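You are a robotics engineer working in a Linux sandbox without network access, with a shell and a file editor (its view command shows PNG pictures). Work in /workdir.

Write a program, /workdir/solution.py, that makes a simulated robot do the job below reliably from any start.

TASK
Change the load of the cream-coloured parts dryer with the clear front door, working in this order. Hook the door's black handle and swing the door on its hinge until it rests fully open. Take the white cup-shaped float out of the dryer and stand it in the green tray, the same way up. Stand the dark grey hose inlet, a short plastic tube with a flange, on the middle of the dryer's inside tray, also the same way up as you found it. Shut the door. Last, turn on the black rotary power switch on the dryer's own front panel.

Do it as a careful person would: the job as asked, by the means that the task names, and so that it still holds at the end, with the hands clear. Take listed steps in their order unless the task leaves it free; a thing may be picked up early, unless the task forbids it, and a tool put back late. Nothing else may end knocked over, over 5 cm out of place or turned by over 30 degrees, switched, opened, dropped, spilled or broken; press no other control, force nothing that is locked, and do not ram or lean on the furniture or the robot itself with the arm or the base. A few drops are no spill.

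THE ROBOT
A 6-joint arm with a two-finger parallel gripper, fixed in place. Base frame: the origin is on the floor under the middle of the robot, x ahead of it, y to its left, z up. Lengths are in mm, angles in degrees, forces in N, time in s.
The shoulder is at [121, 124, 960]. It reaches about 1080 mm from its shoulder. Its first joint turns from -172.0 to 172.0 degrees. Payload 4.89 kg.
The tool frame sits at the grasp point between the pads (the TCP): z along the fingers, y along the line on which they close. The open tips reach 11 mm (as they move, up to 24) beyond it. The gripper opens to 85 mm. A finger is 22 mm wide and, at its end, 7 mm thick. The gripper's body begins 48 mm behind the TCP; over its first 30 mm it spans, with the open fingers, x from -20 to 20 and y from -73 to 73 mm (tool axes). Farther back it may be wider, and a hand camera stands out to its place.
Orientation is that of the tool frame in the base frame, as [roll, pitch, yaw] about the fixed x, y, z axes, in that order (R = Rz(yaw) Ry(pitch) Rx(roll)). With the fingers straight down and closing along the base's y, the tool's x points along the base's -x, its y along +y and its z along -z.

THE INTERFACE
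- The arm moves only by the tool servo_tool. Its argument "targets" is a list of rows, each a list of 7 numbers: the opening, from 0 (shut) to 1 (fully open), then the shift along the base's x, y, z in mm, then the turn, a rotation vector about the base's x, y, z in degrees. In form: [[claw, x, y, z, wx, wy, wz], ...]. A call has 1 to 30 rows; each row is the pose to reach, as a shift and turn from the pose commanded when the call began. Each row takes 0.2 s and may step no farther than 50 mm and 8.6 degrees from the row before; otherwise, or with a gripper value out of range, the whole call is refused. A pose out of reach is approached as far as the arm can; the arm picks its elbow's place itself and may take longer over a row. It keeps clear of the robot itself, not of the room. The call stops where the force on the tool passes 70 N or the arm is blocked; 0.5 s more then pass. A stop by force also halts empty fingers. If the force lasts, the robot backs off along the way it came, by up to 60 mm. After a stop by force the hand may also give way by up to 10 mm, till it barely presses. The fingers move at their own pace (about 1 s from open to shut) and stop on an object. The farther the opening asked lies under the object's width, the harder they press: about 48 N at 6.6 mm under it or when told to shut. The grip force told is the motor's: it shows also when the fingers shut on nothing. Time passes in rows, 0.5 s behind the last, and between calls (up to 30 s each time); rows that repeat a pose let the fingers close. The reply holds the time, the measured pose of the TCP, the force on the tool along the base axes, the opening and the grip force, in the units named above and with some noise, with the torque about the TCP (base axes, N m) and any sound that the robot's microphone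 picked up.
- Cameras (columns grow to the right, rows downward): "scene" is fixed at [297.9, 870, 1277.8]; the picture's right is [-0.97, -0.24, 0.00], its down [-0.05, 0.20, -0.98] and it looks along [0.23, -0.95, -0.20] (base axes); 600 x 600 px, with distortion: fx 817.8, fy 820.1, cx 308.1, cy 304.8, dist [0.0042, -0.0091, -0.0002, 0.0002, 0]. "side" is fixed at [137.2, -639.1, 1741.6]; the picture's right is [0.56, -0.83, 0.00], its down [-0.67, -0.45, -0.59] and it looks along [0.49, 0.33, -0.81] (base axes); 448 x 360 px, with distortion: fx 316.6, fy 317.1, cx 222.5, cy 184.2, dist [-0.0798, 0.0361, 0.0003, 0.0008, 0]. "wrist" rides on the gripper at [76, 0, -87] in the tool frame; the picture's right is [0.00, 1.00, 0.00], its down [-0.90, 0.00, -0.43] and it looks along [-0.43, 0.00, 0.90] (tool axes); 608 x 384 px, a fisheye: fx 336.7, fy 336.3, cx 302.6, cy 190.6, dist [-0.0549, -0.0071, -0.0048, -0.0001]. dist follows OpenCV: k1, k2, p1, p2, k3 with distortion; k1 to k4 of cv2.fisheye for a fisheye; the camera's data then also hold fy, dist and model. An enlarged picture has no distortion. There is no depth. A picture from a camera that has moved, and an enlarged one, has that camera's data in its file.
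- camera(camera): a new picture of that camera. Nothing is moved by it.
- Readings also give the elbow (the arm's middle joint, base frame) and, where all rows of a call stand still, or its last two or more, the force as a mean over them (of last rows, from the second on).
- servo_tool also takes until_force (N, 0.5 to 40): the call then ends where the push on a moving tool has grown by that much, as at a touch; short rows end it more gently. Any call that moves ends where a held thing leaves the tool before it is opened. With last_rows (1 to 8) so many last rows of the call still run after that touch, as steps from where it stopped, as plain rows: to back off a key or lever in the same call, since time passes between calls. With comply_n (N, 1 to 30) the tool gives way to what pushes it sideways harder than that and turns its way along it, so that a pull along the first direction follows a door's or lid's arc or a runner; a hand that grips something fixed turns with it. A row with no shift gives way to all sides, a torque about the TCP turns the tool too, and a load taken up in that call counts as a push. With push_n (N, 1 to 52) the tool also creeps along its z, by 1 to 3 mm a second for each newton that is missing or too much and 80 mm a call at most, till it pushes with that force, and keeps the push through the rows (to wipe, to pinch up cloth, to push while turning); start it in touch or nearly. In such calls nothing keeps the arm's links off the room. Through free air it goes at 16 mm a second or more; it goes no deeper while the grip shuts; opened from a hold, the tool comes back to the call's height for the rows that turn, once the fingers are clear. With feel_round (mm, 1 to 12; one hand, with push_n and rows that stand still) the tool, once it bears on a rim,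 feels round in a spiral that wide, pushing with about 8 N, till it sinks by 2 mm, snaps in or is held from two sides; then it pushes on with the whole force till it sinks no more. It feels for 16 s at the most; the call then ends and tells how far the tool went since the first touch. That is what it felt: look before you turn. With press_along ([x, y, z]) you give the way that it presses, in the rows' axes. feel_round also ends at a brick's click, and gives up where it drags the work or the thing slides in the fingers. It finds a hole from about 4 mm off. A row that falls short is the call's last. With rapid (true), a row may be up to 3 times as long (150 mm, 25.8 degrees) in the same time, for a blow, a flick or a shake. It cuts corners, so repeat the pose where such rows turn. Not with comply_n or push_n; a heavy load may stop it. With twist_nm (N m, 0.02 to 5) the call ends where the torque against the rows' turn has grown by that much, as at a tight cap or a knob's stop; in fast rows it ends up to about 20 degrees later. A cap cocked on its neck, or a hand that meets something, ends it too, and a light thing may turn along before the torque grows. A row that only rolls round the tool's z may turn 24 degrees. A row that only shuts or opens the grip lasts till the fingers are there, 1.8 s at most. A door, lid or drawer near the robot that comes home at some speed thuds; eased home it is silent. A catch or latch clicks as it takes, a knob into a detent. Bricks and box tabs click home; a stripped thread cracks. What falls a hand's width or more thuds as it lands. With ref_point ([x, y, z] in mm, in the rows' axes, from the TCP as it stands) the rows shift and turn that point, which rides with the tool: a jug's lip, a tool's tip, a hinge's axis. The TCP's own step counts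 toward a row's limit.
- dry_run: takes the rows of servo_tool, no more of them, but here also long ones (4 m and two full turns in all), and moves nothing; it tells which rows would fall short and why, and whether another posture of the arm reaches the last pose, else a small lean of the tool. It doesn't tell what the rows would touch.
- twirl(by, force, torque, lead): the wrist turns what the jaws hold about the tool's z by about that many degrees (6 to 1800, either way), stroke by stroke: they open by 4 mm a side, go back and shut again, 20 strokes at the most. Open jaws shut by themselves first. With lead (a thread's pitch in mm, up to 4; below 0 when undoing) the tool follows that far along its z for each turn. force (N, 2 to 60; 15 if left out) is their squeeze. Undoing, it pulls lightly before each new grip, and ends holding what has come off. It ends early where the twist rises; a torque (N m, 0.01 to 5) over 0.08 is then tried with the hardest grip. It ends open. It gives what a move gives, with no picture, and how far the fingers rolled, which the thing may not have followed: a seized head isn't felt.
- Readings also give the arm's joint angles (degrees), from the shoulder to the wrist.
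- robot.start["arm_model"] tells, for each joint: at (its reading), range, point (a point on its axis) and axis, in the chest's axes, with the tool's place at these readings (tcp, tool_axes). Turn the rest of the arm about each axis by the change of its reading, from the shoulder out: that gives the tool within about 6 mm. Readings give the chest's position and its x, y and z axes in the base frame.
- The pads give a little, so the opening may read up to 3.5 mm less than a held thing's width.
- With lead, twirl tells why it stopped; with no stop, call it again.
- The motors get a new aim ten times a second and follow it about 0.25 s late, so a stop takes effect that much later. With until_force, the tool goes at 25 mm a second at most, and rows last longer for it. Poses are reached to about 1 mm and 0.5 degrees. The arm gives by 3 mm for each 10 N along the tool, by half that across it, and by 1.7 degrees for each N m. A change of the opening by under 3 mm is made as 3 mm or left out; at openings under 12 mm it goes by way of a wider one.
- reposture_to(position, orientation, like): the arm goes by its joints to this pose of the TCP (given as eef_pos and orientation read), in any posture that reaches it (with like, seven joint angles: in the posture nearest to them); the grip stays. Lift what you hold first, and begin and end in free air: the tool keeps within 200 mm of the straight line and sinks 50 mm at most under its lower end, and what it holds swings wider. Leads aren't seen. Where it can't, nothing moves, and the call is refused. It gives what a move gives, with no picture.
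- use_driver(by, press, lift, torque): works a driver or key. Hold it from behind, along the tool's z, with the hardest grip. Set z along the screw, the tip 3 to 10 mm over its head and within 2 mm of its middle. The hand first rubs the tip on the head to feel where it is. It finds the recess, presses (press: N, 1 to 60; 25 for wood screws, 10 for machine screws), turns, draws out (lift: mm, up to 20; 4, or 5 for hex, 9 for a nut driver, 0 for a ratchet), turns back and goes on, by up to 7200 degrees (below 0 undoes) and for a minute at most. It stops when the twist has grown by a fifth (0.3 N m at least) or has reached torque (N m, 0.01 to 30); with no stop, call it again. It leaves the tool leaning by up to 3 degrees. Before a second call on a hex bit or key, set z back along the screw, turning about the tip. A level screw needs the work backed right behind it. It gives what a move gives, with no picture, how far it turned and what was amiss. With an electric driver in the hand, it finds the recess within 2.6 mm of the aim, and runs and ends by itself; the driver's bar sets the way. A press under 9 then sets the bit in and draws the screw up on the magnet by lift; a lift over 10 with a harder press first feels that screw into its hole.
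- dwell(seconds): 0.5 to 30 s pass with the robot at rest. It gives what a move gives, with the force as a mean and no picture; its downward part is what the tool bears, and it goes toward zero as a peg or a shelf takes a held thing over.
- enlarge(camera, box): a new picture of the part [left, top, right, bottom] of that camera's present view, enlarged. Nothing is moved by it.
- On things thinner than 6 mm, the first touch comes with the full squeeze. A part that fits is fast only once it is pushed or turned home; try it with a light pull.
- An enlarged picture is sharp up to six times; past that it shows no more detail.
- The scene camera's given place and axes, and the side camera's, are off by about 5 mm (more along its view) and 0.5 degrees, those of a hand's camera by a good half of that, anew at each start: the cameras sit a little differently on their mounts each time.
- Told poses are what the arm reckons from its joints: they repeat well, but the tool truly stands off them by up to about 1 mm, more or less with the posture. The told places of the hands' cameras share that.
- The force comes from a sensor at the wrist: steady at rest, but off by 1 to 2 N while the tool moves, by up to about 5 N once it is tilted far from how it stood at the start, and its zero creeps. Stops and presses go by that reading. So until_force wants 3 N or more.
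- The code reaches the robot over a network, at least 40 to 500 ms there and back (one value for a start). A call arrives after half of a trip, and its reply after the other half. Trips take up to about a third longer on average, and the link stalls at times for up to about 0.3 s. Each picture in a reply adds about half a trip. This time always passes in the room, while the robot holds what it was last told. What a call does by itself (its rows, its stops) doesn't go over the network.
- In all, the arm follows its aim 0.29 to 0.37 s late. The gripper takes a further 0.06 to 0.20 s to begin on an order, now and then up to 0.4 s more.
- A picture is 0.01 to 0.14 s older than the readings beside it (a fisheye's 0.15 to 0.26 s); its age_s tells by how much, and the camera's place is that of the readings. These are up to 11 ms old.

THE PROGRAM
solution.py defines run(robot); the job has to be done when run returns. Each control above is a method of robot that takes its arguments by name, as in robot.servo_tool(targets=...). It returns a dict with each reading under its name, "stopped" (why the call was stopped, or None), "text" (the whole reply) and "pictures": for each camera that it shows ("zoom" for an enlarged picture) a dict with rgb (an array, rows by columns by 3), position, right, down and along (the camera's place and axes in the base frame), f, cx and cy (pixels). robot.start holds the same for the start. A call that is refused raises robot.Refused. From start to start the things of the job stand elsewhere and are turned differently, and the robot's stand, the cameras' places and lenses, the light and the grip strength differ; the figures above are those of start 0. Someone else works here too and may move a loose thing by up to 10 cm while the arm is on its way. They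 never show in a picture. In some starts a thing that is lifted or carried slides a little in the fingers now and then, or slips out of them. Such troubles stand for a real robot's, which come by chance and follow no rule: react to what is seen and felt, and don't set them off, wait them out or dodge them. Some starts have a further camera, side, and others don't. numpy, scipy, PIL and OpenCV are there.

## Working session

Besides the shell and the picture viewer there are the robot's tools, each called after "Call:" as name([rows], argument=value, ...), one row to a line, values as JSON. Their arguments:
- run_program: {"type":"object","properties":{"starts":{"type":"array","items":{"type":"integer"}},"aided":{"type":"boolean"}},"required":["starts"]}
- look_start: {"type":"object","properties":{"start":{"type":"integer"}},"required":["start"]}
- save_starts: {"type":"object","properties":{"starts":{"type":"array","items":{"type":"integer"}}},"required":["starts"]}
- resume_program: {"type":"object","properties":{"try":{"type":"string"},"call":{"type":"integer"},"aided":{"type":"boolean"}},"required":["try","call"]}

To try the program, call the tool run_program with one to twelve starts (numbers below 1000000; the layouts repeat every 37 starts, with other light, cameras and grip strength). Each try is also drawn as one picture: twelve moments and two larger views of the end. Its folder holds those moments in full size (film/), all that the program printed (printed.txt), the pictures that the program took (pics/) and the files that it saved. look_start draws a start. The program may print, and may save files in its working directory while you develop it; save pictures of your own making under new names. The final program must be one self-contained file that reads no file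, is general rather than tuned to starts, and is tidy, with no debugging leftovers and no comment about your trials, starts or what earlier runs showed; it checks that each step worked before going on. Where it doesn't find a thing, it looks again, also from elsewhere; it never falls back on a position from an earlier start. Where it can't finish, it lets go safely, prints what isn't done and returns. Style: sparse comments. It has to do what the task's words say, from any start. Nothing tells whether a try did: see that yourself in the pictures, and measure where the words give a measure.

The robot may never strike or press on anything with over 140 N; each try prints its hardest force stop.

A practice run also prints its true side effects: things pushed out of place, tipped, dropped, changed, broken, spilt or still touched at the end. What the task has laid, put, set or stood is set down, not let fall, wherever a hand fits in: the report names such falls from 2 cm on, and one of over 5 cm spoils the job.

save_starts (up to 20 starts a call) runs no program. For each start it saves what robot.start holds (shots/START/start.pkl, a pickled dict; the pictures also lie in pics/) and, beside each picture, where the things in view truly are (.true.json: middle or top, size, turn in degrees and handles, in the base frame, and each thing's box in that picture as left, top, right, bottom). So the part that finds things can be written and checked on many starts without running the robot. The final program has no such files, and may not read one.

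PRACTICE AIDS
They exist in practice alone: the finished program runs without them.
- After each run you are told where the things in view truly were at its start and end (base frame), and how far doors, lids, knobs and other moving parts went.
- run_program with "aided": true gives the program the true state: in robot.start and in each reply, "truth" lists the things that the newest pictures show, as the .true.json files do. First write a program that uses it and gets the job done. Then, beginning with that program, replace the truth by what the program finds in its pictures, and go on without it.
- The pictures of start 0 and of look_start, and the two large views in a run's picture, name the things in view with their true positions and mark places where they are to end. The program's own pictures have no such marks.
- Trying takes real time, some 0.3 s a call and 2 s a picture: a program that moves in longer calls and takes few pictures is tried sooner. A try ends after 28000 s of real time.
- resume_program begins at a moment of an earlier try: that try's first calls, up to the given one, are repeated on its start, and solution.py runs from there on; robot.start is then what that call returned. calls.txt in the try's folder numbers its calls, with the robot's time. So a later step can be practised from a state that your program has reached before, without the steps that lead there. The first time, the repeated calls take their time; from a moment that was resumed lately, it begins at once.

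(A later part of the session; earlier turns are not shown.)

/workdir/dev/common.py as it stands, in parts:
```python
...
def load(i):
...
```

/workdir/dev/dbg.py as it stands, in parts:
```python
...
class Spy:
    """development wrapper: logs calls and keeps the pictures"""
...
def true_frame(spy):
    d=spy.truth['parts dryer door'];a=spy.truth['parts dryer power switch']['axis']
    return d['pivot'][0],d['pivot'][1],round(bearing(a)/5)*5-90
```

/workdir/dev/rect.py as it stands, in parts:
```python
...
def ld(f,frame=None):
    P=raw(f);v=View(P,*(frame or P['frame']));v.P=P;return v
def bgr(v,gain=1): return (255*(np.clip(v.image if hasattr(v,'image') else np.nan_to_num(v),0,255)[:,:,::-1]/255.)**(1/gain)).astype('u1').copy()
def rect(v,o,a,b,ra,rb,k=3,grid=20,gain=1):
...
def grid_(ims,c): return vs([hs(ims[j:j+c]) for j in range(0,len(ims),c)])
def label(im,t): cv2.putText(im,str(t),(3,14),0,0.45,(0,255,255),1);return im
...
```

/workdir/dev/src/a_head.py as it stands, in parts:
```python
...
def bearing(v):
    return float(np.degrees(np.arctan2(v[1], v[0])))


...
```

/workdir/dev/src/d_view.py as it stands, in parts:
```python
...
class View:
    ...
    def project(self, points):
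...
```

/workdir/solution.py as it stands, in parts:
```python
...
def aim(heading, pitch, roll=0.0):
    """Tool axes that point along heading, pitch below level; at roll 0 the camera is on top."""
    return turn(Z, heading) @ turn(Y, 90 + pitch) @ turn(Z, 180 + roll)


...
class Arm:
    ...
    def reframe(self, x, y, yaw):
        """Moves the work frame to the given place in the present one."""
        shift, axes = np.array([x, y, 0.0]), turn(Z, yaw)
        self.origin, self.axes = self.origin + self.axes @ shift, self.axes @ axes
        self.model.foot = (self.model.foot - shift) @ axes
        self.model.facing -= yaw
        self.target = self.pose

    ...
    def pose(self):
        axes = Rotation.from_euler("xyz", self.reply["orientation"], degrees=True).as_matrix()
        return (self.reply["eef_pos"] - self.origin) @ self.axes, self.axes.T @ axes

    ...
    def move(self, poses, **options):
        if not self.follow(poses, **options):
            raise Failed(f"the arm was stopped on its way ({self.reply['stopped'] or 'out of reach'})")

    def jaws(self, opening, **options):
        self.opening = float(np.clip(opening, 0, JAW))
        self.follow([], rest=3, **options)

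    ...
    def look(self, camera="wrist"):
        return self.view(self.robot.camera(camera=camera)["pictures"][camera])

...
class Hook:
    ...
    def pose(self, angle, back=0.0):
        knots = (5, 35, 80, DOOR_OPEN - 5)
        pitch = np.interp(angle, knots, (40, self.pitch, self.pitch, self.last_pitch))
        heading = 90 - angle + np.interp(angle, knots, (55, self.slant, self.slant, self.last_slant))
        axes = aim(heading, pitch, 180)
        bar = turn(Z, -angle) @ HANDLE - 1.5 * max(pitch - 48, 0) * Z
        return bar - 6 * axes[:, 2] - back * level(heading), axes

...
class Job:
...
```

```bash
cd /workdir/dev; cat src/c_arm.py src/d_view.py src/g_plan.py
```

```text
# ---------------------------------------------------------------- motion

class Arm:
    """The robot, read and moved in a work frame that starts out as the base frame."""

    def __init__(self, robot):
        self.robot = robot
        self.model = Kinematics(robot.start)
        self.origin, self.axes = np.zeros(3), np.eye(3)
        self.reply = robot.start
        self.opening = JAW
        self.target = self.pose

    def reframe(self, x, y, yaw):
        """Moves the work frame to the given place in the present one."""
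        shift, axes = np.array([x, y, 0.0]), turn(Z, yaw)
        self.origin, self.axes = self.origin + self.axes @ shift, self.axes @ axes
        self.model.foot = (self.model.foot - shift) @ axes
        self.model.facing -= yaw
        self.target = self.pose

    @property
    def pose(self):
        axes = Rotation.from_euler("xyz", self.reply["orientation"], degrees=True).as_matrix()
        return (self.reply["eef_pos"] - self.origin) @ self.axes, self.axes.T @ axes

    @property
    def joints(self):
        return np.array(self.reply["joint angles"])[Kinematics.MOVING]

    @property
    def flip(self):
        return 1 if self.joints[4] > 0 else -1

    @property
    def force(self):
        return np.array(self.reply.get("mean force", self.reply["ft_force"])) @ self.axes

    @property
    def width(self):
        return self.reply["gripper_width"]

    def follow(self, poses, step=30.0, sweep=8.0, rest=0, loaded=False, **options):
        """Moves through the poses; False if stopped. Under load the hand lags behind its target."""
        if not loaded:
            self.target = self.pose
        path = densify([self.target] + list(poses), step, sweep)
        path = path[1:] + path[-1:] * rest
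        for first in range(0, len(path), 30):
            part, (p0, r0) = path[first:first + 30], self.target
            rows = [[self.opening / JAW, *(self.axes @ (p - p0)), *(self.axes @ rotvec(r @ r0.T))] for p, r in part]
            self.reply = self.robot.servo_tool(targets=np.array(rows).tolist(), **options)
            self.target = part[-1]
            if self.reply["stopped"] or "out of reach" in self.reply["text"]:
                self.target = self.pose
                return False
        return True

    def move(self, poses, **options):
        if not self.follow(poses, **options):
            raise Failed(f"the arm was stopped on its way ({self.reply['stopped'] or 'out of reach'})")

    def jaws(self, opening, **options):
        self.opening = float(np.clip(opening, 0, JAW))
        self.follow([], rest=3, **options)

    def clearance(self, joints, obstacles, spheres=None):
        """The least gap between the obstacles and the hand or the outer links, per posture."""
        spheres = hand_spheres(self.opening) if spheres is None else spheres
        position, axes, links = self.model.forward(joints)
        hand = position[:, None] + spheres[:, :3] @ axes.transpose(0, 2, 1)
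        limbs = np.stack([a + k * (b - a) for a, b in links for k in np.linspace(0, 1, 9)], 1)
        points = np.concatenate([hand, limbs], 1)
        radii = np.r_[spheres[:, 3], np.full(limbs.shape[1], 50.0)]
        return np.min([o.weight * (o.distance(points) - radii).min(1) for o in obstacles], 0)

    def route(self, goal, obstacles, flip, spheres=None):
        """A clear way to a pose: lifted at its ends if need be, and by the joints in between."""
        def lifts(pose, flip):
            for back, up in ((0, 0), (0, 70), (70, 70), (0, 160), (90, 180), (0, 260), (120, 280)):
                poses = densify([pose, (pose[0] - back * Y + up * Z, pose[1])]) if up else [pose]
                joints = self.model.inverse(poses, flip)
                if joints is not None:
                    yield back + up, joints

        starts = [(0, self.joints[None])] + [lift for lift in lifts(self.pose, self.flip) if lift[0]]
        ends = list(lifts(goal, flip))
        best, best_spare = None, -20.0
        for (_, a), (_, b) in sorted(itertools.product(starts, ends), key=lambda c: c[0][0] + c[1][0]):
            count = int(np.abs(b[-1] - a[-1]).max() / 3) + 2
            joints = np.concatenate([a[:-1], np.linspace(a[-1], b[-1], count), b[-2::-1]])
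            position, axes, _ = self.model.forward(joints)
            gaps = self.clearance(joints, obstacles, spheres)
            wanted = np.minimum(*(gaps[i] - 2 + 0.1 * np.linalg.norm(position - position[i], axis=1) for i in (0, -1)))
            spare = (gaps - np.minimum(wanted, 35)).min()
            if spare > best_spare and gaps.min() > min(5, gaps[0] - 2, gaps[-1] - 2):
                best, best_spare = joints, spare
            if best_spare >= 0:
                break
        return best

    def follow_joints(self, joints, end=None):
        path = list(zip(*self.model.forward(joints)[:2]))
        rows = [self.pose]
        for pose, following in zip(path, path[1:]):
            if (np.linalg.norm(following[0] - rows[-1][0]) > 40
                    or np.linalg.norm(rotvec(following[1] @ rows[-1][1].T)) > 8.2):
                rows.append(pose)
        self.move(rows[1:] + [end or path[-1]], step=45, sweep=8.4)

    def travel(self, goal, obstacles, flip=1, spheres=None):
        joints = self.route(goal, obstacles, flip, spheres)
        if joints is None:
            raise Failed("there is no clear way for the arm")
        if flip != self.flip:  # only a move by the joints takes the wrist through its straight posture
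            before, joints = joints[joints[:, 4] * flip < -14], joints[joints[:, 4] * flip > 14]
            self.follow_joints(before)
            position, axes, _ = self.model.forward(joints[0])
            self.reply = self.robot.reposture_to(
                position=(self.origin + self.axes @ position[0]).tolist(),
                orientation=Rotation.from_matrix(self.axes @ axes[0]).as_euler("xyz", degrees=True).tolist(),
                like=np.insert(joints[0], 2, 0.0).tolist())
            if np.abs(self.joints - joints[0]).max() > 10:
                raise Failed("the wrist did not turn over")
        self.follow_joints(joints[1:], goal)

    def rate(self, poses, obstacles, spheres, flip=1):
        """The least gap along straight legs through the poses, and the joints; -inf if out of reach."""
        joints = self.model.inverse(densify(poses), flip)
        if joints is None:
            return -np.inf, None
        return self.clearance(joints, obstacles, spheres).min(), joints

    def view(self, picture):
        return View(picture, self.origin, self.axes)

    def look(self, camera="wrist"):
        return self.view(self.robot.camera(camera=camera)["pictures"][camera])

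    def look_closely(self, view, points, camera="wrist"):
        """An enlarged picture of the part of a view that holds the points."""
        pixels = view.project(points)
        size = np.array(view.image.shape[1::-1])
        half = min(max(np.ptp(pixels, axis=0).max() / 2 + 12, 52), size.min() / 2)
        middle = np.clip((pixels.min(0) + pixels.max(0)) / 2, half, size - half)
        box = [int(v) for v in (*(middle - half), *(middle + half))]
        return self.view(self.robot.enlarge(camera=camera, box=box)["pictures"]["zoom"])


# ---------------------------------------------------------------- vision

class View:
    """A picture with its camera's place in the work frame."""

    def __init__(self, picture, origin, axes):
        self.image = np.asarray(picture["rgb"], np.float32)
        self.position = (picture["position"] - origin) @ axes
        self.axes = axes.T @ np.stack([picture["right"], picture["down"], picture["along"]], 1)
        self.focal = np.array([picture["f"], picture.get("fy", picture["f"])])
        self.middle = np.array([picture["cx"], picture["cy"]])
        self.fisheye = picture.get("model") == "fisheye"
        self.dist = np.array(picture.get("dist", np.zeros(5)), float)

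    def project(self, points):
        local = (np.asarray(points, float) - self.position) @ self.axes
        flat = local[..., :2] / np.maximum(local[..., 2:], 1e-3)
        r, k = np.maximum(np.linalg.norm(flat, axis=-1, keepdims=True), 1e-9), self.dist
        if self.fisheye:
            t = np.arctan(r)
            flat = flat * t * np.polyval([*k[::-1], 1], t * t) / r
        else:
            flat = flat * np.polyval([k[4], k[1], k[0], 1], np.minimum(r * r, 1.5))
        return np.clip(flat * self.focal + self.middle, -1e4, 1e4)

    def rays(self, pixels):
        flat = ((np.asarray(pixels, float) - self.middle) / self.focal).reshape(-1, 1, 2)
        undistort = cv2.fisheye.undistortPoints if self.fisheye else cv2.undistortPoints
        flat = undistort(flat, np.eye(3), self.dist)[:, 0]
        return unit(np.c_[flat, np.ones(len(flat))]) @ self.axes.T

    def sample(self, points, image=None):
        """The colours at which the points show; NaN outside the picture."""
        image = self.image if image is None else image
        pixels = self.project(points).astype(np.float32)
        rows = pixels.reshape(-1, pixels.shape[-2], 2)
        colours = cv2.remap(image, rows, None, cv2.INTER_LINEAR, borderValue=(np.nan,) * 4)
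        return colours.reshape(pixels.shape[:-1] + image.shape[2:])


# ---------------------------------------------------------------- planning

@dataclass(frozen=True)
class Hook:
    """How the fingers straddle the handle's bar, one behind it, at each angle of the door."""

    pitch: float
    slant: float
    last_pitch: float
    last_slant: float

    def pose(self, angle, back=0.0):
        knots = (5, 35, 80, DOOR_OPEN - 5)
        pitch = np.interp(angle, knots, (40, self.pitch, self.pitch, self.last_pitch))
        heading = 90 - angle + np.interp(angle, knots, (55, self.slant, self.slant, self.last_slant))
        axes = aim(heading, pitch, 180)
        bar = turn(Z, -angle) @ HANDLE - 1.5 * max(pitch - 48, 0) * Z
        return bar - 6 * axes[:, 2] - back * level(heading), axes

    def swing(self, start, end):
        return [self.pose(a) for a in np.linspace(start, end, int(abs(end - start) / 3) + 2)[1:]]


def plan_hook(arm):
    def worth(hook):
        angles = np.linspace(0, DOOR_OPEN, 12)
        joints = arm.model.inverse([hook.pose(0, 60), *map(hook.pose, angles), hook.pose(DOOR_OPEN + 3, 60)], 1)
        if joints is None:
            return -np.inf
        gap = min(arm.clearance(q, fixed + door_boxes(a, handle=False), spheres)[0] for q, a in zip(joints[1:], angles))
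        return min(gap, 9) - 0.5 * max(joints[:, 2].max() - 146, 0) - 0.1 * max(35 - joints[:, 2].min(), 0)

    fixed, spheres = bench_boxes(), hand_spheres(20)
    hooks = [Hook(*h) for h in itertools.product((44, 50, 56, 60), (55, 45), (45, 54, 60), (60, 45))]
    scores = [worth(h) for h in hooks]
    if max(scores) == -np.inf:
        raise Failed("the arm cannot follow the door")
    return hooks[int(np.argmax(scores))]


def in_dryer(point):
    return 0 < point[0] < 280 and point[1] > 5 and point[2] > 840


def part_spheres(part, foot, up):
    """Spheres along the rims of a part, given its foot's middle and its axis."""
    side = unit(np.cross(up, Y))
    ring = np.array([turn(up, a) @ side for a in range(0, 360, 30)])
    points = np.r_[foot + 5 * up + (part.foot_radius - 4) * ring, foot + (part.height - 5) * up + (part.radius - 4) * ring]
    return np.c_[points, np.full(len(points), 5.0)]


def way_in(tcp, axes):
    """The way of the open hand to a grip. The last pose but one is where it takes its last look."""
    ahead = unit(axes[:, 2] * (1, 1, 0))
    if in_dryer(tcp):
        depth = max((tcp[1] + 40) / max(ahead[1], 0.5), 80)
        return [(tcp - depth * ahead + 6 * Z, axes), (tcp - 70 * ahead + 6 * Z, axes), (tcp, axes)]
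    return [(tcp - 60 * axes[:, 2] + 35 * Z, axes), (tcp, axes)]


def way_out(tcp, axes, foot_z):
    """The way of a held part from its place to the height and the lane in which it is carried."""
    ahead = unit(axes[:, 2] * (1, 1, 0))
    lifted = tcp + (CARRY_Z - foot_z) * Z
    poses = [(tcp, axes), (lifted, axes)]
    if tcp[1] > PORCH_Y:
        back = ahead / max(ahead[1], 0.5) if in_dryer(tcp) else Y
        poses.append((lifted - (tcp[1] - PORCH_Y) * back, axes))
    return poses


def comfort(joints):
    """A small penalty for postures near the ends of the elbow's and the last joint's ranges."""
    return -(0.4 * max(np.abs(joints[:, 5]).max() - 170, 0) + 0.2 * max(joints[:, 2].max() - 145, 0)
             + 0.1 * max(35 - joints[:, 2].min(), 0) + 0.01 * np.abs(joints[:, 4] - 90).max()
             + 0.02 * max(120 - joints[:, 3].min(), 0))


def plan_places(arm, part, spot, axes, foot, obstacles):
    """Ways to stand a part on a spot, best first, as (worth, joints, poses from the lane to the place).

    axes are tool axes that hold the part upright, and foot is its foot's middle in the tool frame.
    """
    found, spheres = [], hand_spheres(2 * part.radius + 14)
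    inside = in_dryer(spot)
    for heading in range(55, 126, 5) if inside else range(0, 360, 10):
        turned = turn(Z, heading - bearing(axes[:, 2])) @ axes
        for shift in (0,) if inside else (0, -12, 12, -24, 24):
            tcp = spot + shift * level(heading) - turned @ foot
            poses = way_out(tcp, turned, spot[2])[::-1]
            gap, joints = arm.rate(poses + way_in(tcp, turned)[-2::-1], obstacles, spheres)
            if gap > 2:
                found.append((min(gap, 14) + 0.05 * min(gap, 40) - 0.15 * abs(shift) + comfort(joints), joints, poses))
            if gap > 12 or joints is None:
                break
    return sorted(found, key=lambda f: -f[0])


def plan_carry(arm, leaving, places, obstacles, spheres):
    """The best of the places that can be reached with the part upright, as (worth, poses)."""
    joints = arm.model.inverse(leaving[-1:], 1)
    for worth, arrival, poses in places if joints is not None else []:
        if abs(arrival[0, 5] - joints[0, 5]) < 150:
            gap, between = arm.rate([leaving[-1], poses[0]], obstacles, spheres)
            if gap > 6:
                return worth + comfort(between), poses
    return -np.inf, None


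def plan_grip(arm, part, foot, spot, obstacles, tried=()):
    """Tool axes for taking an upright part such that it can then be stood on the spot."""
    tcp, spheres = foot + part.grip_height * Z, hand_spheres(part.opening)
    best, best_worth = None, -np.inf
    for pitch in (42, 38, 46, 34, 30) if in_dryer(foot) or in_dryer(spot) else (60, 45, 75):
        grips = []
        for heading in range(55, 126, 5) if in_dryer(foot) else range(0, 360, 10):
            axes = aim(heading, pitch)
            if all(np.linalg.norm(rotvec(axes @ other.T)) > 25 for other in tried):
                leaving = way_out(tcp, axes, foot[2])
                gap, joints = arm.rate(way_in(tcp, axes) + leaving[1:], obstacles + clutter(foot, 70), spheres)
                if gap > 2:
                    grips.append((min(gap, 16) + 0.05 * min(gap, 40) + comfort(joints), axes, leaving))
        if not grips:
            continue
        held = -part.grip_height * aim(0, pitch)[2]
        places = plan_places(arm, part, spot, aim(0, pitch), held, obstacles + clutter(spot, 90))
        for worth, axes, leaving in sorted(grips, key=lambda g: -g[0])[:8]:
            further, _ = plan_carry(arm, leaving, places, obstacles, spheres)
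            total = min(worth, further) + 0.2 * (worth + further)
            if total > best_worth:
                best, best_worth = axes, total
        if best_worth > 19:
            break
    return best
```

```bash
cd /workdir/dev; cat src/h_job.py dbg.py e3.py ed.py rect.py mm.py common.py; ls ../runs
```

```text
# ---------------------------------------------------------------- the job

class Lost(Exception):
    """The part is not in the fingers."""


class Job:
    def __init__(self, robot):
        self.arm = Arm(robot)
        self.door = 0.0
        self.hook = None
        self.tray = None

    def obstacles(self):
        return bench_boxes() + door_boxes(self.door) + (tray_boxes(self.tray) if self.tray is not None else [])

    def travel(self, pose, **options):
        self.arm.travel(pose, self.obstacles() + clutter(pose[0], 70), **options)

    def hook_handle(self):
        arm = self.arm
        arm.opening = 28
        self.travel(self.hook.pose(self.door, 60))
        self.see_door()
        if not arm.follow([self.hook.pose(self.door)], step=5, until_force=8):
            raise Failed("the fingers met something at the handle")
        arm.jaws(15)

    def unhook(self):
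        self.arm.jaws(28)
        self.arm.move([self.hook.pose(self.door, 60)], step=8)
        self.see_door()

    def open_door(self):
        arm = self.arm
        self.hook = plan_hook(arm)
        self.hook_handle()
        arm.move(self.hook.swing(0, 6), step=2.5)
        arm.move(self.hook.swing(6, DOOR_OPEN - 4))
        arm.follow(self.hook.swing(DOOR_OPEN - 4, DOOR_OPEN + 3), step=2.5, until_force=6)
        self.door = DOOR_OPEN
        arm.move([self.hook.pose(self.door)], step=2)
        self.unhook()

    def shut_door(self):
        arm = self.arm
        self.hook_handle()
        arm.move(self.hook.swing(self.door, 6))
        for a in (4, 3, 2, 1, 0, -1):
            arm.follow([self.hook.pose(a)], step=2, rest=2, loaded=True)
        self.door = 0.0
        arm.move([self.hook.pose(self.door)], step=2, loaded=True)
        self.unhook()

    def take(self, part, foot, spot):
        arm = self.arm
        for _ in range(5):
            axes = plan_grip(arm, part, foot, spot, self.obstacles())
            way = way_in(foot + part.grip_height * Z, axes)
            arm.opening = part.opening
            self.travel(way[0])
            if len(way) > 2:
                arm.move(way[1:-1], step=15)
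            seen = self.see_part(part, foot)
            moved, foot = np.linalg.norm(seen - foot), seen
            if moved < 6:
                break
            print("MOVED", moved)
        tcp = foot + part.grip_height * Z
        arm.move(way_in(tcp, axes)[-2:], step=5, until_force=6)
        self.see_part(part, foot)
        arm.jaws(2 * part.radius - 6)
        return tcp, axes, foot

    def carry(self, poses, **options):
        if not self.arm.follow(poses, **options) or self.arm.reply["grasp_force"] < 5:
            raise Lost()

    def transfer(self, part, foot, spot):
        arm = self.arm
        tcp, axes, foot = self.take(part, foot, spot)
        held = (foot - tcp) @ axes
        self.carry(way_out(tcp, axes, foot[2])[1:], step=12)
        self.see_part(part, arm.pose[0] + axes @ held)
        for _ in range(4):
            places = plan_places(arm, part, spot, axes, held, self.obstacles() + clutter(spot, 90))
            _, way = plan_carry(arm, [arm.pose], places, self.obstacles(), hand_spheres(2 * part.radius))
            self.carry(way[:1], step=22, sweep=5)
            if len(way) > 2:
                self.see_part(part, arm.pose[0] + arm.pose[1] @ held)
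                self.carry(way[1:-1], step=15)
            self.see_part(part, arm.pose[0] + arm.pose[1] @ held)
            if part is INLET:
                break
            self.see_tray()
            if np.linalg.norm(self.tray[:2] - spot[:2]) < 4:
                break
            print("TRAY MOVED")
            spot = np.r_[self.tray[:2], TRAY_FLOOR]
        tcp, axes = way[-1]
        self.carry([(tcp + 12 * Z, axes)], step=10)
        arm.follow([(tcp - 5 * Z, axes)], step=1.5, until_force=4)
        arm.jaws(2 * part.radius + 14)
        arm.move(way_in(tcp, axes)[-2:-1], step=10)
        self.see_part(part, spot)
        if part is INLET:
            arm.move(way_in(tcp, axes)[:1], step=20)

    def unload(self):
        self.survey()
        self.transfer(FLOAT, self.find_part(FLOAT), np.r_[self.tray[:2], TRAY_FLOOR])

    def load(self):
        self.transfer(INLET, self.find_part(INLET), SHELF)

    def switch_on(self):
        arm = self.arm
        tcp = SWITCH - 36 * Y
        arm.opening = 24
        self.travel((tcp - 70 * Y, aim(90, 0)), flip=-1)
        arm.look()
        arm.move([(tcp, aim(90, 0))], step=5, until_force=6)
        arm.jaws(0)
        for a in (20, 45, 70, 85, 90, 94):
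            arm.follow([(tcp, aim(90, 0, a))], sweep=5, rest=2, loaded=True)
        arm.follow([(tcp, aim(90, 0, 90))], sweep=5, rest=2, loaded=True)
        arm.jaws(24)
        arm.move([(tcp - 70 * Y, aim(90, 0, 90))], step=10)
        arm.look()
        arm.move([(tcp - 120 * Y, aim(90, 0, 0))])
        arm.look()


import pickle as _pk
np.set_printoptions(suppress=True,precision=1,linewidth=200)
class Spy:
    """development wrapper: logs calls and keeps the pictures"""
    def __init__(s,robot):
        s._r=robot;s.start=robot.start;s.n=0;s.arm=None;s.last=robot.start;s.truth={};s._t(robot.start)
    def _t(s,r):
        for t in r.get('truth') or []: s.truth[t['name']+('_top' if 'top' in t else '')]=t
    def __getattr__(s,name):
        f=getattr(s._r,name)
        if name=='Refused': return f
        def call(**kw):
            r=f(**kw);s.n+=1;s._t(r);a=s.arm
            if name in('camera','enlarge'):
                for k,P in r['pictures'].items():
                    P=dict(P);P['rgb']=cv2.imencode('.png',P['rgb'])[1];P['reading']={k:v for k,v in s.last.items() if k not in('pictures','truth')};P['truth']=r.get('truth');P['frame']=(a.origin,a.axes)
                    _pk.dump(P,open(f'p{s.n:03d}_{kw["camera"]}{"z" if name=="enlarge" else ""}.pkl','wb'))
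                print(f'#{s.n}',name,kw)
            elif 'eef_pos' in r:
                s.last=r
                ex={k:v for k,v in r.items() if k not in('clock','eef_pos','orientation','ft_force','moment','gripper_width','grasp_force','joint angles','stopped','text','pictures','truth','elbow','chest position','chest axes','arm_model','mean force') and not k.startswith('joints allow')}
                print(f'#{s.n}',name[:5],len(kw.get('targets',[])),{k:v for k,v in kw.items() if k not in('targets','position','orientation','like')} or '','t',r['clock'],(r['eef_pos']-a.origin)@a.axes,'F',np.array(r.get('mean force',r['ft_force']))@a.axes,'M',(np.array(r['moment'])@a.axes).round(2).tolist(),'w',r['gripper_width'],r['grasp_force'],'q',[round(r['joint angles'][i]) for i in (0,1,3,4,5,6)],r['stopped'] or '',ex or '')
            return r
        return call
def true_frame(spy):
    d=spy.truth['parts dryer door'];a=spy.truth['parts dryer power switch']['axis']
    return d['pivot'][0],d['pivot'][1],round(bearing(a)/5)*5-90
class Aided(Job):
    def L(s,p): return (np.array(p)-s.arm.origin)@s.arm.axes
    @property
    def T(s): return s.arm.robot.truth
    def see_door(s):
        s.arm.look();print('door',s.T['parts dryer door']['now'])
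    def true_foot(s,part):
        t=s.T['unwelded float' if part is FLOAT else 'hose inlet'];f=s.L(t['centre']);f[2]=t['foot_top_z'][0]
        print('TRUE',part.name,f,'tilt',t['tilt'],'rel',f-s.arm.pose[0]);return f
    def see_part(s,part,foot):
        s.arm.look();return s.true_foot(part)
    def see_tray(s):
        t=s.T['washing bench good tray_top'];s.tray=np.r_[s.L(t['top'])[:2],t['yaw']-bearing(s.arm.axes[:,0])]
    def look_from(s,tcp,pitch,headings,roll=0):
        for h in headings:
            q=s.arm.model.inverse([(tcp,aim(h,pitch,roll))],1)
            if q is not None and abs(q[0,5])<171: break
        s.travel((tcp,aim(h,pitch,roll)));return s.arm.look()
    def survey(s):
        s.arm.opening=85
        s.look_from(np.array([520,-260,1100.]),65,(90,80,100,70,110));s.see_tray()
    def find_part(s,part):
        if part is FLOAT: s.look_from(np.array([140,-40,925.]),30,(90,85,95,80,100,75,105,70,110))
        else: s.survey()
        return s.true_foot(part)
def run(robot):
    try: run_(robot)
    finally: print(" "*2500)
def run_(robot):
    robot=Spy(robot);j=Aided(robot);arm=robot.arm=j.arm
    arm.reframe(*true_frame(robot))
    corners=[[x,15,z] for x in (290,445) for z in (900,1085)]
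    j.look_from(np.array([330,-330,1150.]),65,(90,),180)
    for tcp,h,p,r in (([400,-120,1010.],105,45,180),([300,-150,1030.],95,30,90)):
        v=j.look_from(np.array(tcp),p,(h,),r);arm.look_closely(v,corners)
    try:
        j.open_door();j.unload();j.load();j.shut_door();j.switch_on()
    except Lost:
        print('LOST',arm.reply['text']);arm.look();arm.look('scene');j.true_foot(FLOAT);j.true_foot(INLET)
def sub(f,a,b,n=1):
    f='/workdir/dev/src/'+f if '/' not in f else f
    s=open(f).read();assert a in s,(f,a);assert n==0 or s.count(a)==n,(f,a,s.count(a));open(f,'w').write(s.replace(a,b))
def between(f,a,b,new):
    f='/workdir/dev/src/'+f if '/' not in f else f
    s=open(f).read();i=s.index(a);j=s.index(b,i+1) if b else len(s);open(f,'w').write(s[:i]+new+s[j:])
import pickle,glob,sys
for f in sorted(glob.glob('/workdir/dev/src/*.py')): exec(compile(open(f).read(),f,'exec'))
np.set_printoptions(suppress=True,precision=1,linewidth=200)
def raw(f):
    P=pickle.load(open(f,'rb'))
    if P['rgb'].ndim<3: P['rgb']=cv2.imdecode(P['rgb'],1)
    return P
def ld(f,frame=None):
    P=raw(f);v=View(P,*(frame or P['frame']));v.P=P;return v
def bgr(v,gain=1): return (255*(np.clip(v.image if hasattr(v,'image') else np.nan_to_num(v),0,255)[:,:,::-1]/255.)**(1/gain)).astype('u1').copy()
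def rect(v,o,a,b,ra,rb,k=3,grid=20,gain=1):
    A,B=np.meshgrid(np.arange(ra[0],ra[1],1/k),np.arange(rb[1],rb[0],-1/k))
    im=bgr(v.sample(o+A[...,None]*a+B[...,None]*b),gain)
    if grid:
        ov=im.copy()
        for g in range(int(np.ceil(ra[0]/grid))*grid,int(ra[1]),grid):
            x=int(round((g-ra[0])*k));cv2.line(ov,(x,0),(x,im.shape[0]),(0,255,255),1)
            for i in(im,ov):cv2.putText(i,str(g),(x+1,12),0,0.4,(0,0,255),1)
        for g in range(int(np.ceil(rb[0]/grid))*grid,int(rb[1]),grid):
            y=int(round((rb[1]-g)*k));cv2.line(ov,(0,y),(im.shape[1],y),(0,255,255),1)
            for i in(im,ov):cv2.putText(i,str(g),(1,y-2),0,0.4,(0,0,255),1)
        im=cv2.addWeighted(im,.75,ov,.25,0)
    return im
def hs(ims):
    H=max(i.shape[0] for i in ims);return np.hstack([np.pad(i,((0,H-i.shape[0]),(0,4),(0,0))) for i in ims])
def vs(ims):
    W=max(i.shape[1] for i in ims);return np.vstack([np.pad(i,((0,4),(0,W-i.shape[1]),(0,0))) for i in ims])
def grid_(ims,c): return vs([hs(ims[j:j+c]) for j in range(0,len(ims),c)])
def label(im,t): cv2.putText(im,str(t),(3,14),0,0.45,(0,255,255),1);return im
def dots(im,v,pts,col=(0,0,255),k=1):
    for p in v.project(np.reshape(pts,(-1,3))): cv2.circle(im,tuple(int(round(a*16)) for a in (p+.5)*k-.5),8,col,-1,cv2.LINE_AA,4)
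    return im
from rect import *
out,cols,h=sys.argv[1],int(sys.argv[2]),int(sys.argv[3])
ims=[]
for f in sys.argv[4:]:
    im=raw(f)['rgb'][:,:,::-1].copy() if f.endswith('pkl') else cv2.imread(f)
    k=h/im.shape[0];im=cv2.resize(im,None,fx=k,fy=k,interpolation=cv2.INTER_AREA if k<1 else cv2.INTER_CUBIC)
    ims.append(label(im,'/'.join(f.split('/')[-3:]).replace('runs/','').replace('pics/','')[:-4]))
cv2.imwrite(out,grid_(ims,cols))
import pickle,json,numpy as np,glob,os
def load(i):
    s=pickle.load(open(f'/workdir/shots/{i}/start.pkl','rb'))
    T={}
    for f in sorted(glob.glob(f'/workdir/shots/{i}/pics/*.true.json')):
        for t in json.load(open(f))['things']:
            k=t['name']+('_top' if 'top' in t else '')
            if 'shell' in k: k+=str(t['centre'])
            T[k]=t
    return s,T
def frame(T):
    d=T['parts dryer door']
    p=np.array(d['pivot']);h=np.array(d['handles'][0])
    if 'parts dryer power switch' in T:
        a=np.array(T['parts dryer power switch']['axis']);ang=np.degrees(np.arctan2(a[1],a[0]))
    else:
        ang=np.degrees(np.arctan2(*(h-p)[1::-1]))+97.6
    ang=np.radians(round(ang/5)*5)
    v=np.array([np.cos(ang),np.sin(ang),0]);u=np.array([v[1],-v[0],0])
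    return np.array([p[0],p[1],0]),np.stack([u,v,[0,0,1]],1),np.degrees(ang)
003_start34
004_start17
004_start32
005_start32
006_start1
006_start2
006_start26
006_start3
```

```bash
cd /workdir; cat runs/006_start3/printed.txt | cut -c1-260 | sed -n 25,90p; ls runs/006_start3 runs/006_start3/film; cat shots/3/pics/000_wrist.true.json | head -c 3000
```

```text
#23 camera {'camera': 'wrist'}
#24 servo 30  t 60.1 [ 352.7  -96.7 1037.1] F [-0.8  1.5  0.7] M [-0.21, -0.03, -0.09] w 84.9 0.0 q [-52, 2, 124, 167, 96, -42]  
#25 servo 23  t 65.7 [139.3 -40.3 925.2] F [-1.5  1.2  0.9] M [-0.2, -0.07, -0.19] w 84.9 0.1 q [-27, 36, 116, 209, 110, -168]  
#26 camera {'camera': 'wrist'}
TRUE float [157.7  98.3 862. ] tilt 0 rel [ 18.4 138.6 -63.2]
#27 servo 2  t 68.3 [145.8 -40.  904.3] F [-1.1  1.6  0.7] M [-0.24, -0.07, -0.12] w 84.9 0.0 q [-29, 32, 115, 193, 105, -166]  
#28 servo 5  t 70.3 [151.5  28.7 904.4] F [-0.9  1.5  0.9] M [-0.25, -0.05, -0.09] w 84.9 0.2 q [-32, 37, 104, 188, 104, -167]  
#29 camera {'camera': 'wrist'}
TRUE float [157.7  98.3 862. ] tilt 0 rel [  6.2  69.6 -42.4]
#30 servo 16 {'until_force': 6} t 75.0 [157.8  98.1 897.2] F [-1.1  1.4  1. ] M [-0.24, -0.07, -0.13] w 84.9 0.1 q [-34, 43, 93, 183, 102, -169]  
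#31 camera {'camera': 'wrist'}
TRUE float [157.7  98.3 862. ] tilt 0 rel [ -0.1   0.2 -35.2]
#32 servo 3  t 77.8 [157.7  98.  897.6] F [-1.2  1.2  1.4] M [-0.24, -0.06, -0.11] w 57.3 21.8 q [-34, 43, 93, 183, 102, -169]  
#33 servo 17  t 82.2 [142.  -79.3 910.8] F [-1.5  1.8  1. ] M [-0.3, -0.09, -0.16] w 56.4 18.5 q [-28, 28, 120, 194, 106, -164]  
#34 camera {'camera': 'wrist'}
TRUE float [141.4 -80.6 875. ] tilt 0 rel [ -0.6  -1.3 -35.8]
#35 servo 10  t 86.3 [ 299.5 -217.9  910.9] F [-2.   1.  -0.4] M [-0.1, -0.16, -0.22] w 56.4 18.3 q [-35, 14, 144, 199, 118, -151]  
#36 camera {'camera': 'wrist'}
TRUE float [ 298.4 -219.2  875. ] tilt 0 rel [ -1.1  -1.3 -35.9]
#37 servo 6  t 89.1 [ 300.3 -218.   856.4] F [-1.2  1.1  0.6] M [-0.18, -0.06, -0.16] w 56.4 18.4 q [-35, 26, 144, 211, 119, -151]  
#38 servo 12 {'until_force': 4} t 92.3 [ 299.7 -218.1  843.6] F [-1.6  0.6  1.3] M [-0.21, -0.05, -0.17] w 56.4 18.9 q [-35, 30, 145, 215, 118, -151] stopped in row 11: the force on the tool changed by as much as was asked; the commanded pose now lies on the r
#39 servo 3  t 94.1 [ 299.7 -218.   843.6] F [-1.5  0.7  1.1] M [-0.18, -0.06, -0.17] w 71.3 0.2 q [-35, 30, 145, 215, 118, -151]  
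#40 servo 9  t 96.9 [ 277.4 -256.2  918.9] F [-1.6  0.9  0.5] M [-0.13, -0.08, -0.22] w 71.3 0.0 q [-30, 10, 147, 195, 122, -146]  
#41 camera {'camera': 'wrist'}
TRUE float [ 299.1 -219.9  808. ] tilt 0 rel [  21.7   36.3 -110.9]
#42 servo 30  t 104.5 [ 451.1 -210.9 1005.2] F [-0.8  0.9  0.8] M [-0.18, -0.06, -0.07] w 85.1 0.1 q [-68, -12, 132, 146, 91, 33]  
#43 servo 18  t 109.2 [ 519.9 -259.6 1100.7] F [0.1 0.7 0.8] M [-0.15, 0.04, 0.01] w 85.1 0.1 q [-90, -25, 123, 117, 73, 138]  
#44 camera {'camera': 'wrist'}
TRUE hose inlet [ 499.2 -123.   800. ] tilt 0 rel [ -20.7  136.5 -300.7]
#45 servo 30  t 117.1 [ 495.8 -155.6  941.6] F [-0.8 -0.1 -0.9] M [-0.01, -0.16, -0.01] w 63.9 0.0 q [-56, 13, 114, 133, 124, -41]  
#46 servo 9  t 119.9 [ 454.5 -123.7  905.5] F [-1.7 -1.  -1.2] M [0.08, -0.28, 0.07] w 63.9 0.2 q [-46, 24, 112, 138, 138, -92]  
#47 camera {'camera': 'wrist'}
TRUE hose inlet [ 499.2 -123.   800. ] tilt 0 rel [  44.7    0.7 -105.5]
#48 servo 19 {'until_force': 6} t 125.2 [ 499.2 -122.8  830.7] F [-2.5 -0.7 -1. ] M [0.04, -0.35, 0.04] w 63.9 0.0 q [-51, 33, 115, 154, 138, -98]  
#49 camera {'camera': 'wrist'}
TRUE hose inlet [ 499.2 -123.   800. ] tilt 0 rel [  0.   -0.3 -30.7]
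#50 servo 3  t 127.8 [ 499.  -122.8  830.7] F [-2.6 -0.8 -0.9] M [0.08, -0.36, 0.06] w 57.3 44.9 q [-51, 33, 115, 154, 138, -98]  
#51 servo 7  t 130.3 [ 499.4 -123.   907.3] F [-1.7 -0.8 -1.7] M [0.06, -0.31, 0.03] w 57.3 45.2 q [-51, 24, 114, 145, 138, -99]  
#52 camera {'camera': 'wrist'}
TRUE hose inlet [ 499.2 -123.   876. ] tilt 0 rel [ -0.2  -0.1 -31.3]
#53 servo 18  t 135.5 [123.5 -80.2 904.9] F [-1.   1.1  0.4] M [-0.18, -0.05, -0.09] w 54.7 44.3 q [-25, 30, 119, 194, 108, -163]  
#54 camera {'camera': 'wrist'}
TRUE hose inlet [123.7 -79.9 868. ] tilt 2 rel [  0.3   0.3 -36.9]
#55 servo 13  t 139.3 [139.1  84.1 906. ] F [-1.1  1.1  1.4] M [-0.26, -0.06, -0.11] w 34.0 0.1 q [-32, 42, 94, 182, 104, -167] stopped in row 12: the held thing left the tool; the commanded pose is now the measured one {'stopped in row 12': 'the held thing le
LOST clock: 139.3
eef_pos: [777.1, -351.8, 906.0]
orientation: [-179.9, -47.8, -50.3]
ft_force: [1.5, 0.0, 1.4]
moment: [0.14, 0.23, -0.11]
gripper_width: 34.0
grasp_force: 0.1
joint angles: [-31.7, 41.7, 0.0, 94.1, 182.1, 103.6, -167.3]
elbow: [304.0, -142.0, 1277.2]
joints allow a turn about the tool's z of: [340.0, 0.0]
chest position: [-0.1, 0.1, 960.2]
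chest axes: [[1.0, 0.0, 0.0001], [0.0, 1.0, -0.0001], [-0.0001, 0.0001, 1.0]]
stopped in row 12: the held thing left the tool; the commanded pose is now the measured one
#56 camera {'camera': 'wrist'}
#57 camera {'camera': 'scene'}
TRUE float [ 299.8 -219.2  808. ] tilt 0 rel [ 160.7 -303.3  -98. ]
TRUE hose inlet [ 169.  -184.6  785. ] tilt 108 rel [  29.9 -268.6 -121. ]
                                                                                                                                                                                                                                                                    
runs/006_start3:
calls.txt
film
film.png
p002_wrist.pkl
p004_wrist.pkl
p005_wristz.pkl
p007_wrist.pkl
p008_wristz.pkl
p010_wrist.pkl
p020_wrist.pkl
p023_wrist.pkl
p026_wrist.pkl
p029_wrist.pkl
p031_wrist.pkl
p034_wrist.pkl
p036_wrist.pkl
p041_wrist.pkl
p044_wrist.pkl
p047_wrist.pkl
p049_wrist.pkl
p052_wrist.pkl
p054_wrist.pkl
p056_wrist.pkl
p057_scene.pkl
pics
printed.txt
solution.py

runs/006_start3/film:
00_0s.png
01_11s.png
02_25s.png
03_32s.png
04_43s.png
05_60s.png
06_75s.png
07_89s.png
08_105s.png
09_117s.png
10_136s.png
11_141s.png
{"time_s": 0.0, "things": [{"name": "parts dryer door", "centre": [718.0, -300.0, 968.0], "handles": [[600.0, -359.0, 968.0]], "moves": "turns", "axis": [0.0, 0.0, -1.0], "pivot": [816.0, -194.0, 853.0], "now": 0.0, "shut_open": [0.0, 110.0], "box": [220, 263, 375, 386]}, {"name": "unwelded float", "centre": [774.0, -375.0, 888.0], "size": [58.0, 58.0, 52.0], "yaw": -118.0, "tilt": 0, "foot_top_z": [862.0, 914.0], "box": [252, 320, 286, 356]}, {"name": "washing bench good tray", "top": [450.0, -252.0, 808.0], "size": [170.0, 130.0], "yaw": 24.0}, {"name": "hose inlet", "centre": [376.0, -460.0, 821.0], "size": [61.0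, 70.0, 42.0], "yaw": -106.0, "tilt": 0, "foot_top_z": [800.0, 842.0], "box": [184, 87, 230, 134]}, {"name": "parts dryer tray", "top": [792.0, -368.0, 862.0], "size": [112.0, 112.0], "yaw": -135.0}, {"name": "parts dryer power switch", "centre": [587.0, -425.0, 936.0], "handles": [[583.0, -422.0, 936.0]], "moves": "turns", "axis": [0.71, -0.71, 0.0], "pivot": [597.0, -435.0, 936.0], "now": 0.0, "shut_open": [0.0, 90.0], "box": [211, 266, 234, 292]}, {"name": "parts dryer start button", "centre": [537.0, -482.0, 936.0], "handles": [[533.0, -478.0, 936.0]], "moves": "slides", "axis": [0.71, -0.71, 0.0], "now": -0.0, "shut_open": [0.0, 4.0]}, {"name": "washing bench good tray", "centre": [450.0, -252.0, 825.0], "size": [210.0, 170.0, 50.0], "yaw": 24.0, "tilt": 0, "foot_top_z": [800.0, 850.0], "box": [260, 73, 419, 242]}, {"name": "dirty mould backing plate", "centre": [247.0, -502.0, 813.0], "size": [120.0, 80.0, 26.0], "yaw": -135.0, "tilt": 0, "foot_top_z": [800.0, 826.0], "box": [122, -19, 228, 85]}]}
```

```bash
cd /workdir/dev; cat > t.py <<'E'
from rect import *
ims=[]
for f in ['006_start3/p047_wrist','006_start3/p049_wrist','006_start3/p052_wrist','006_start3/p054_wrist']:
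    v=ld('/workdir/runs/'+f+'.pkl');o,A=v.P['frame']
    t=[t for t in v.P['truth'] if t['name']=='hose inlet'][0]
    c=(np.array(t['centre'])-o)@A
    p=v.project(c);x,y=int(p[0]),int(p[1]);h=110 if 'p047' not in f else 70
    im=cv2.getRectSubPix(bgr(v,1.8),(2*h,2*h),(x,y));ims.append(label(cv2.resize(im,(600,600),interpolation=cv2.INTER_CUBIC),f))
cv2.imwrite('v.jpg',grid_(ims,2))
E
python t.py
```

```text
(no output)
```

View /workdir/dev/v.jpg

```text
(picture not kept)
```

```bash
cd /workdir/dev; cat > t.py <<'E'
from rect import *
ims=[]
for f in ['006_start3/p047_wrist','006_start3/p049_wrist','006_start3/p052_wrist']:
    v=ld('/workdir/runs/'+f+'.pkl');o,A=v.P['frame']
    t=[t for t in v.P['truth'] if t['name']=='hose inlet'][0]
    c=(np.array(t['centre'])-o)@A
    print(t['yaw']-bearing(A[:,0]),v.position-c)
    for dz in (21,-18):
        ims.append(rect(v,c+dz*Z,X,Y,(-45,45),(-45,45),k=5,grid=10,gain=1.8))
cv2.imwrite('v.jpg',grid_(ims[0::2]+ims[1::2],3))
E
python t.py; python - <<'E'
import sys;sys.path.insert(0,'/workdir/dev')
from common import *
print(set(tuple(load(i)[1]['hose inlet']['size']) for i in range(37)), set(tuple(load(i)[1]['unwelded float']['size']) for i in range(37) if 'unwelded float' in load(i)[1]))
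E
```

```text
29.0 [-57.7  -1.4 198.6]
29.0 [-13.5  -0.1 123.6]
30.0 [-12.9  -0.1 123.9]
{(61.0, 70.0, 42.0)} {(58.0, 58.0, 52.0)}
```

View /workdir/dev/v.jpg

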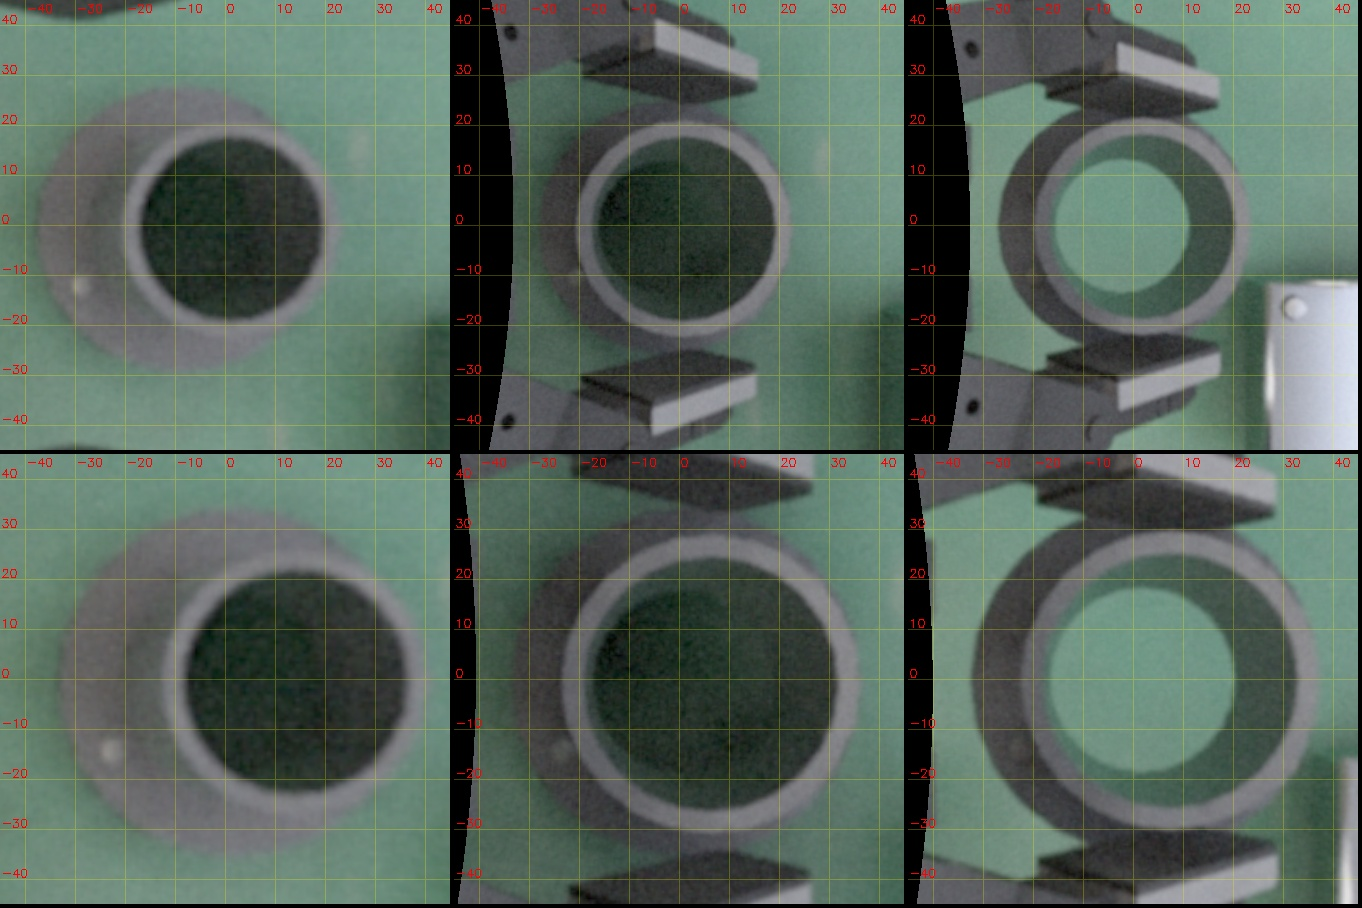

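```bash
cd /workdir/dev; cat > e4.py <<'E'
def run(robot):
    try: run_(robot)
    finally: print(" "*2500)
def run_(robot):
    print(list(robot.start.keys()))
    robot=Spy(robot);j=Job(robot);arm=robot.arm=j.arm
    arm.look('scene')
    arm.reframe(*true_frame(robot))
    def foot():
        arm.look();t=robot.truth['hose inlet'];f=(np.array(t['centre'])-arm.origin)@arm.axes;f[2]=t['foot_top_z'][0];print('TRUE',f,t['tilt'],t['yaw']-bearing(arm.axes[:,0]));return f
    f=foot()
    arm.opening=80
    for h in (22,26,31,36,41,46,51,56):
        arm.move([(f+h*Z,aim(0,42))],step=5,rest=2)
        arm.jaws(0);arm.jaws(0);print('H',h,arm.width,arm.pose[0][2]-800,arm.force)
        arm.jaws(80)
    f=foot()
E
cat src/*.py dbg.py e4.py > ../solution.py; sed -n 44,50p ../runs/006_start3/calls.txt | cut -c1-150
```

```text
44 109.7 s camera
45 117.1 s servo_tool
46 119.9 s servo_tool
47 120.3 s camera
48 125.2 s servo_tool
49 125.7 s camera
50 127.8 s servo_tool
```

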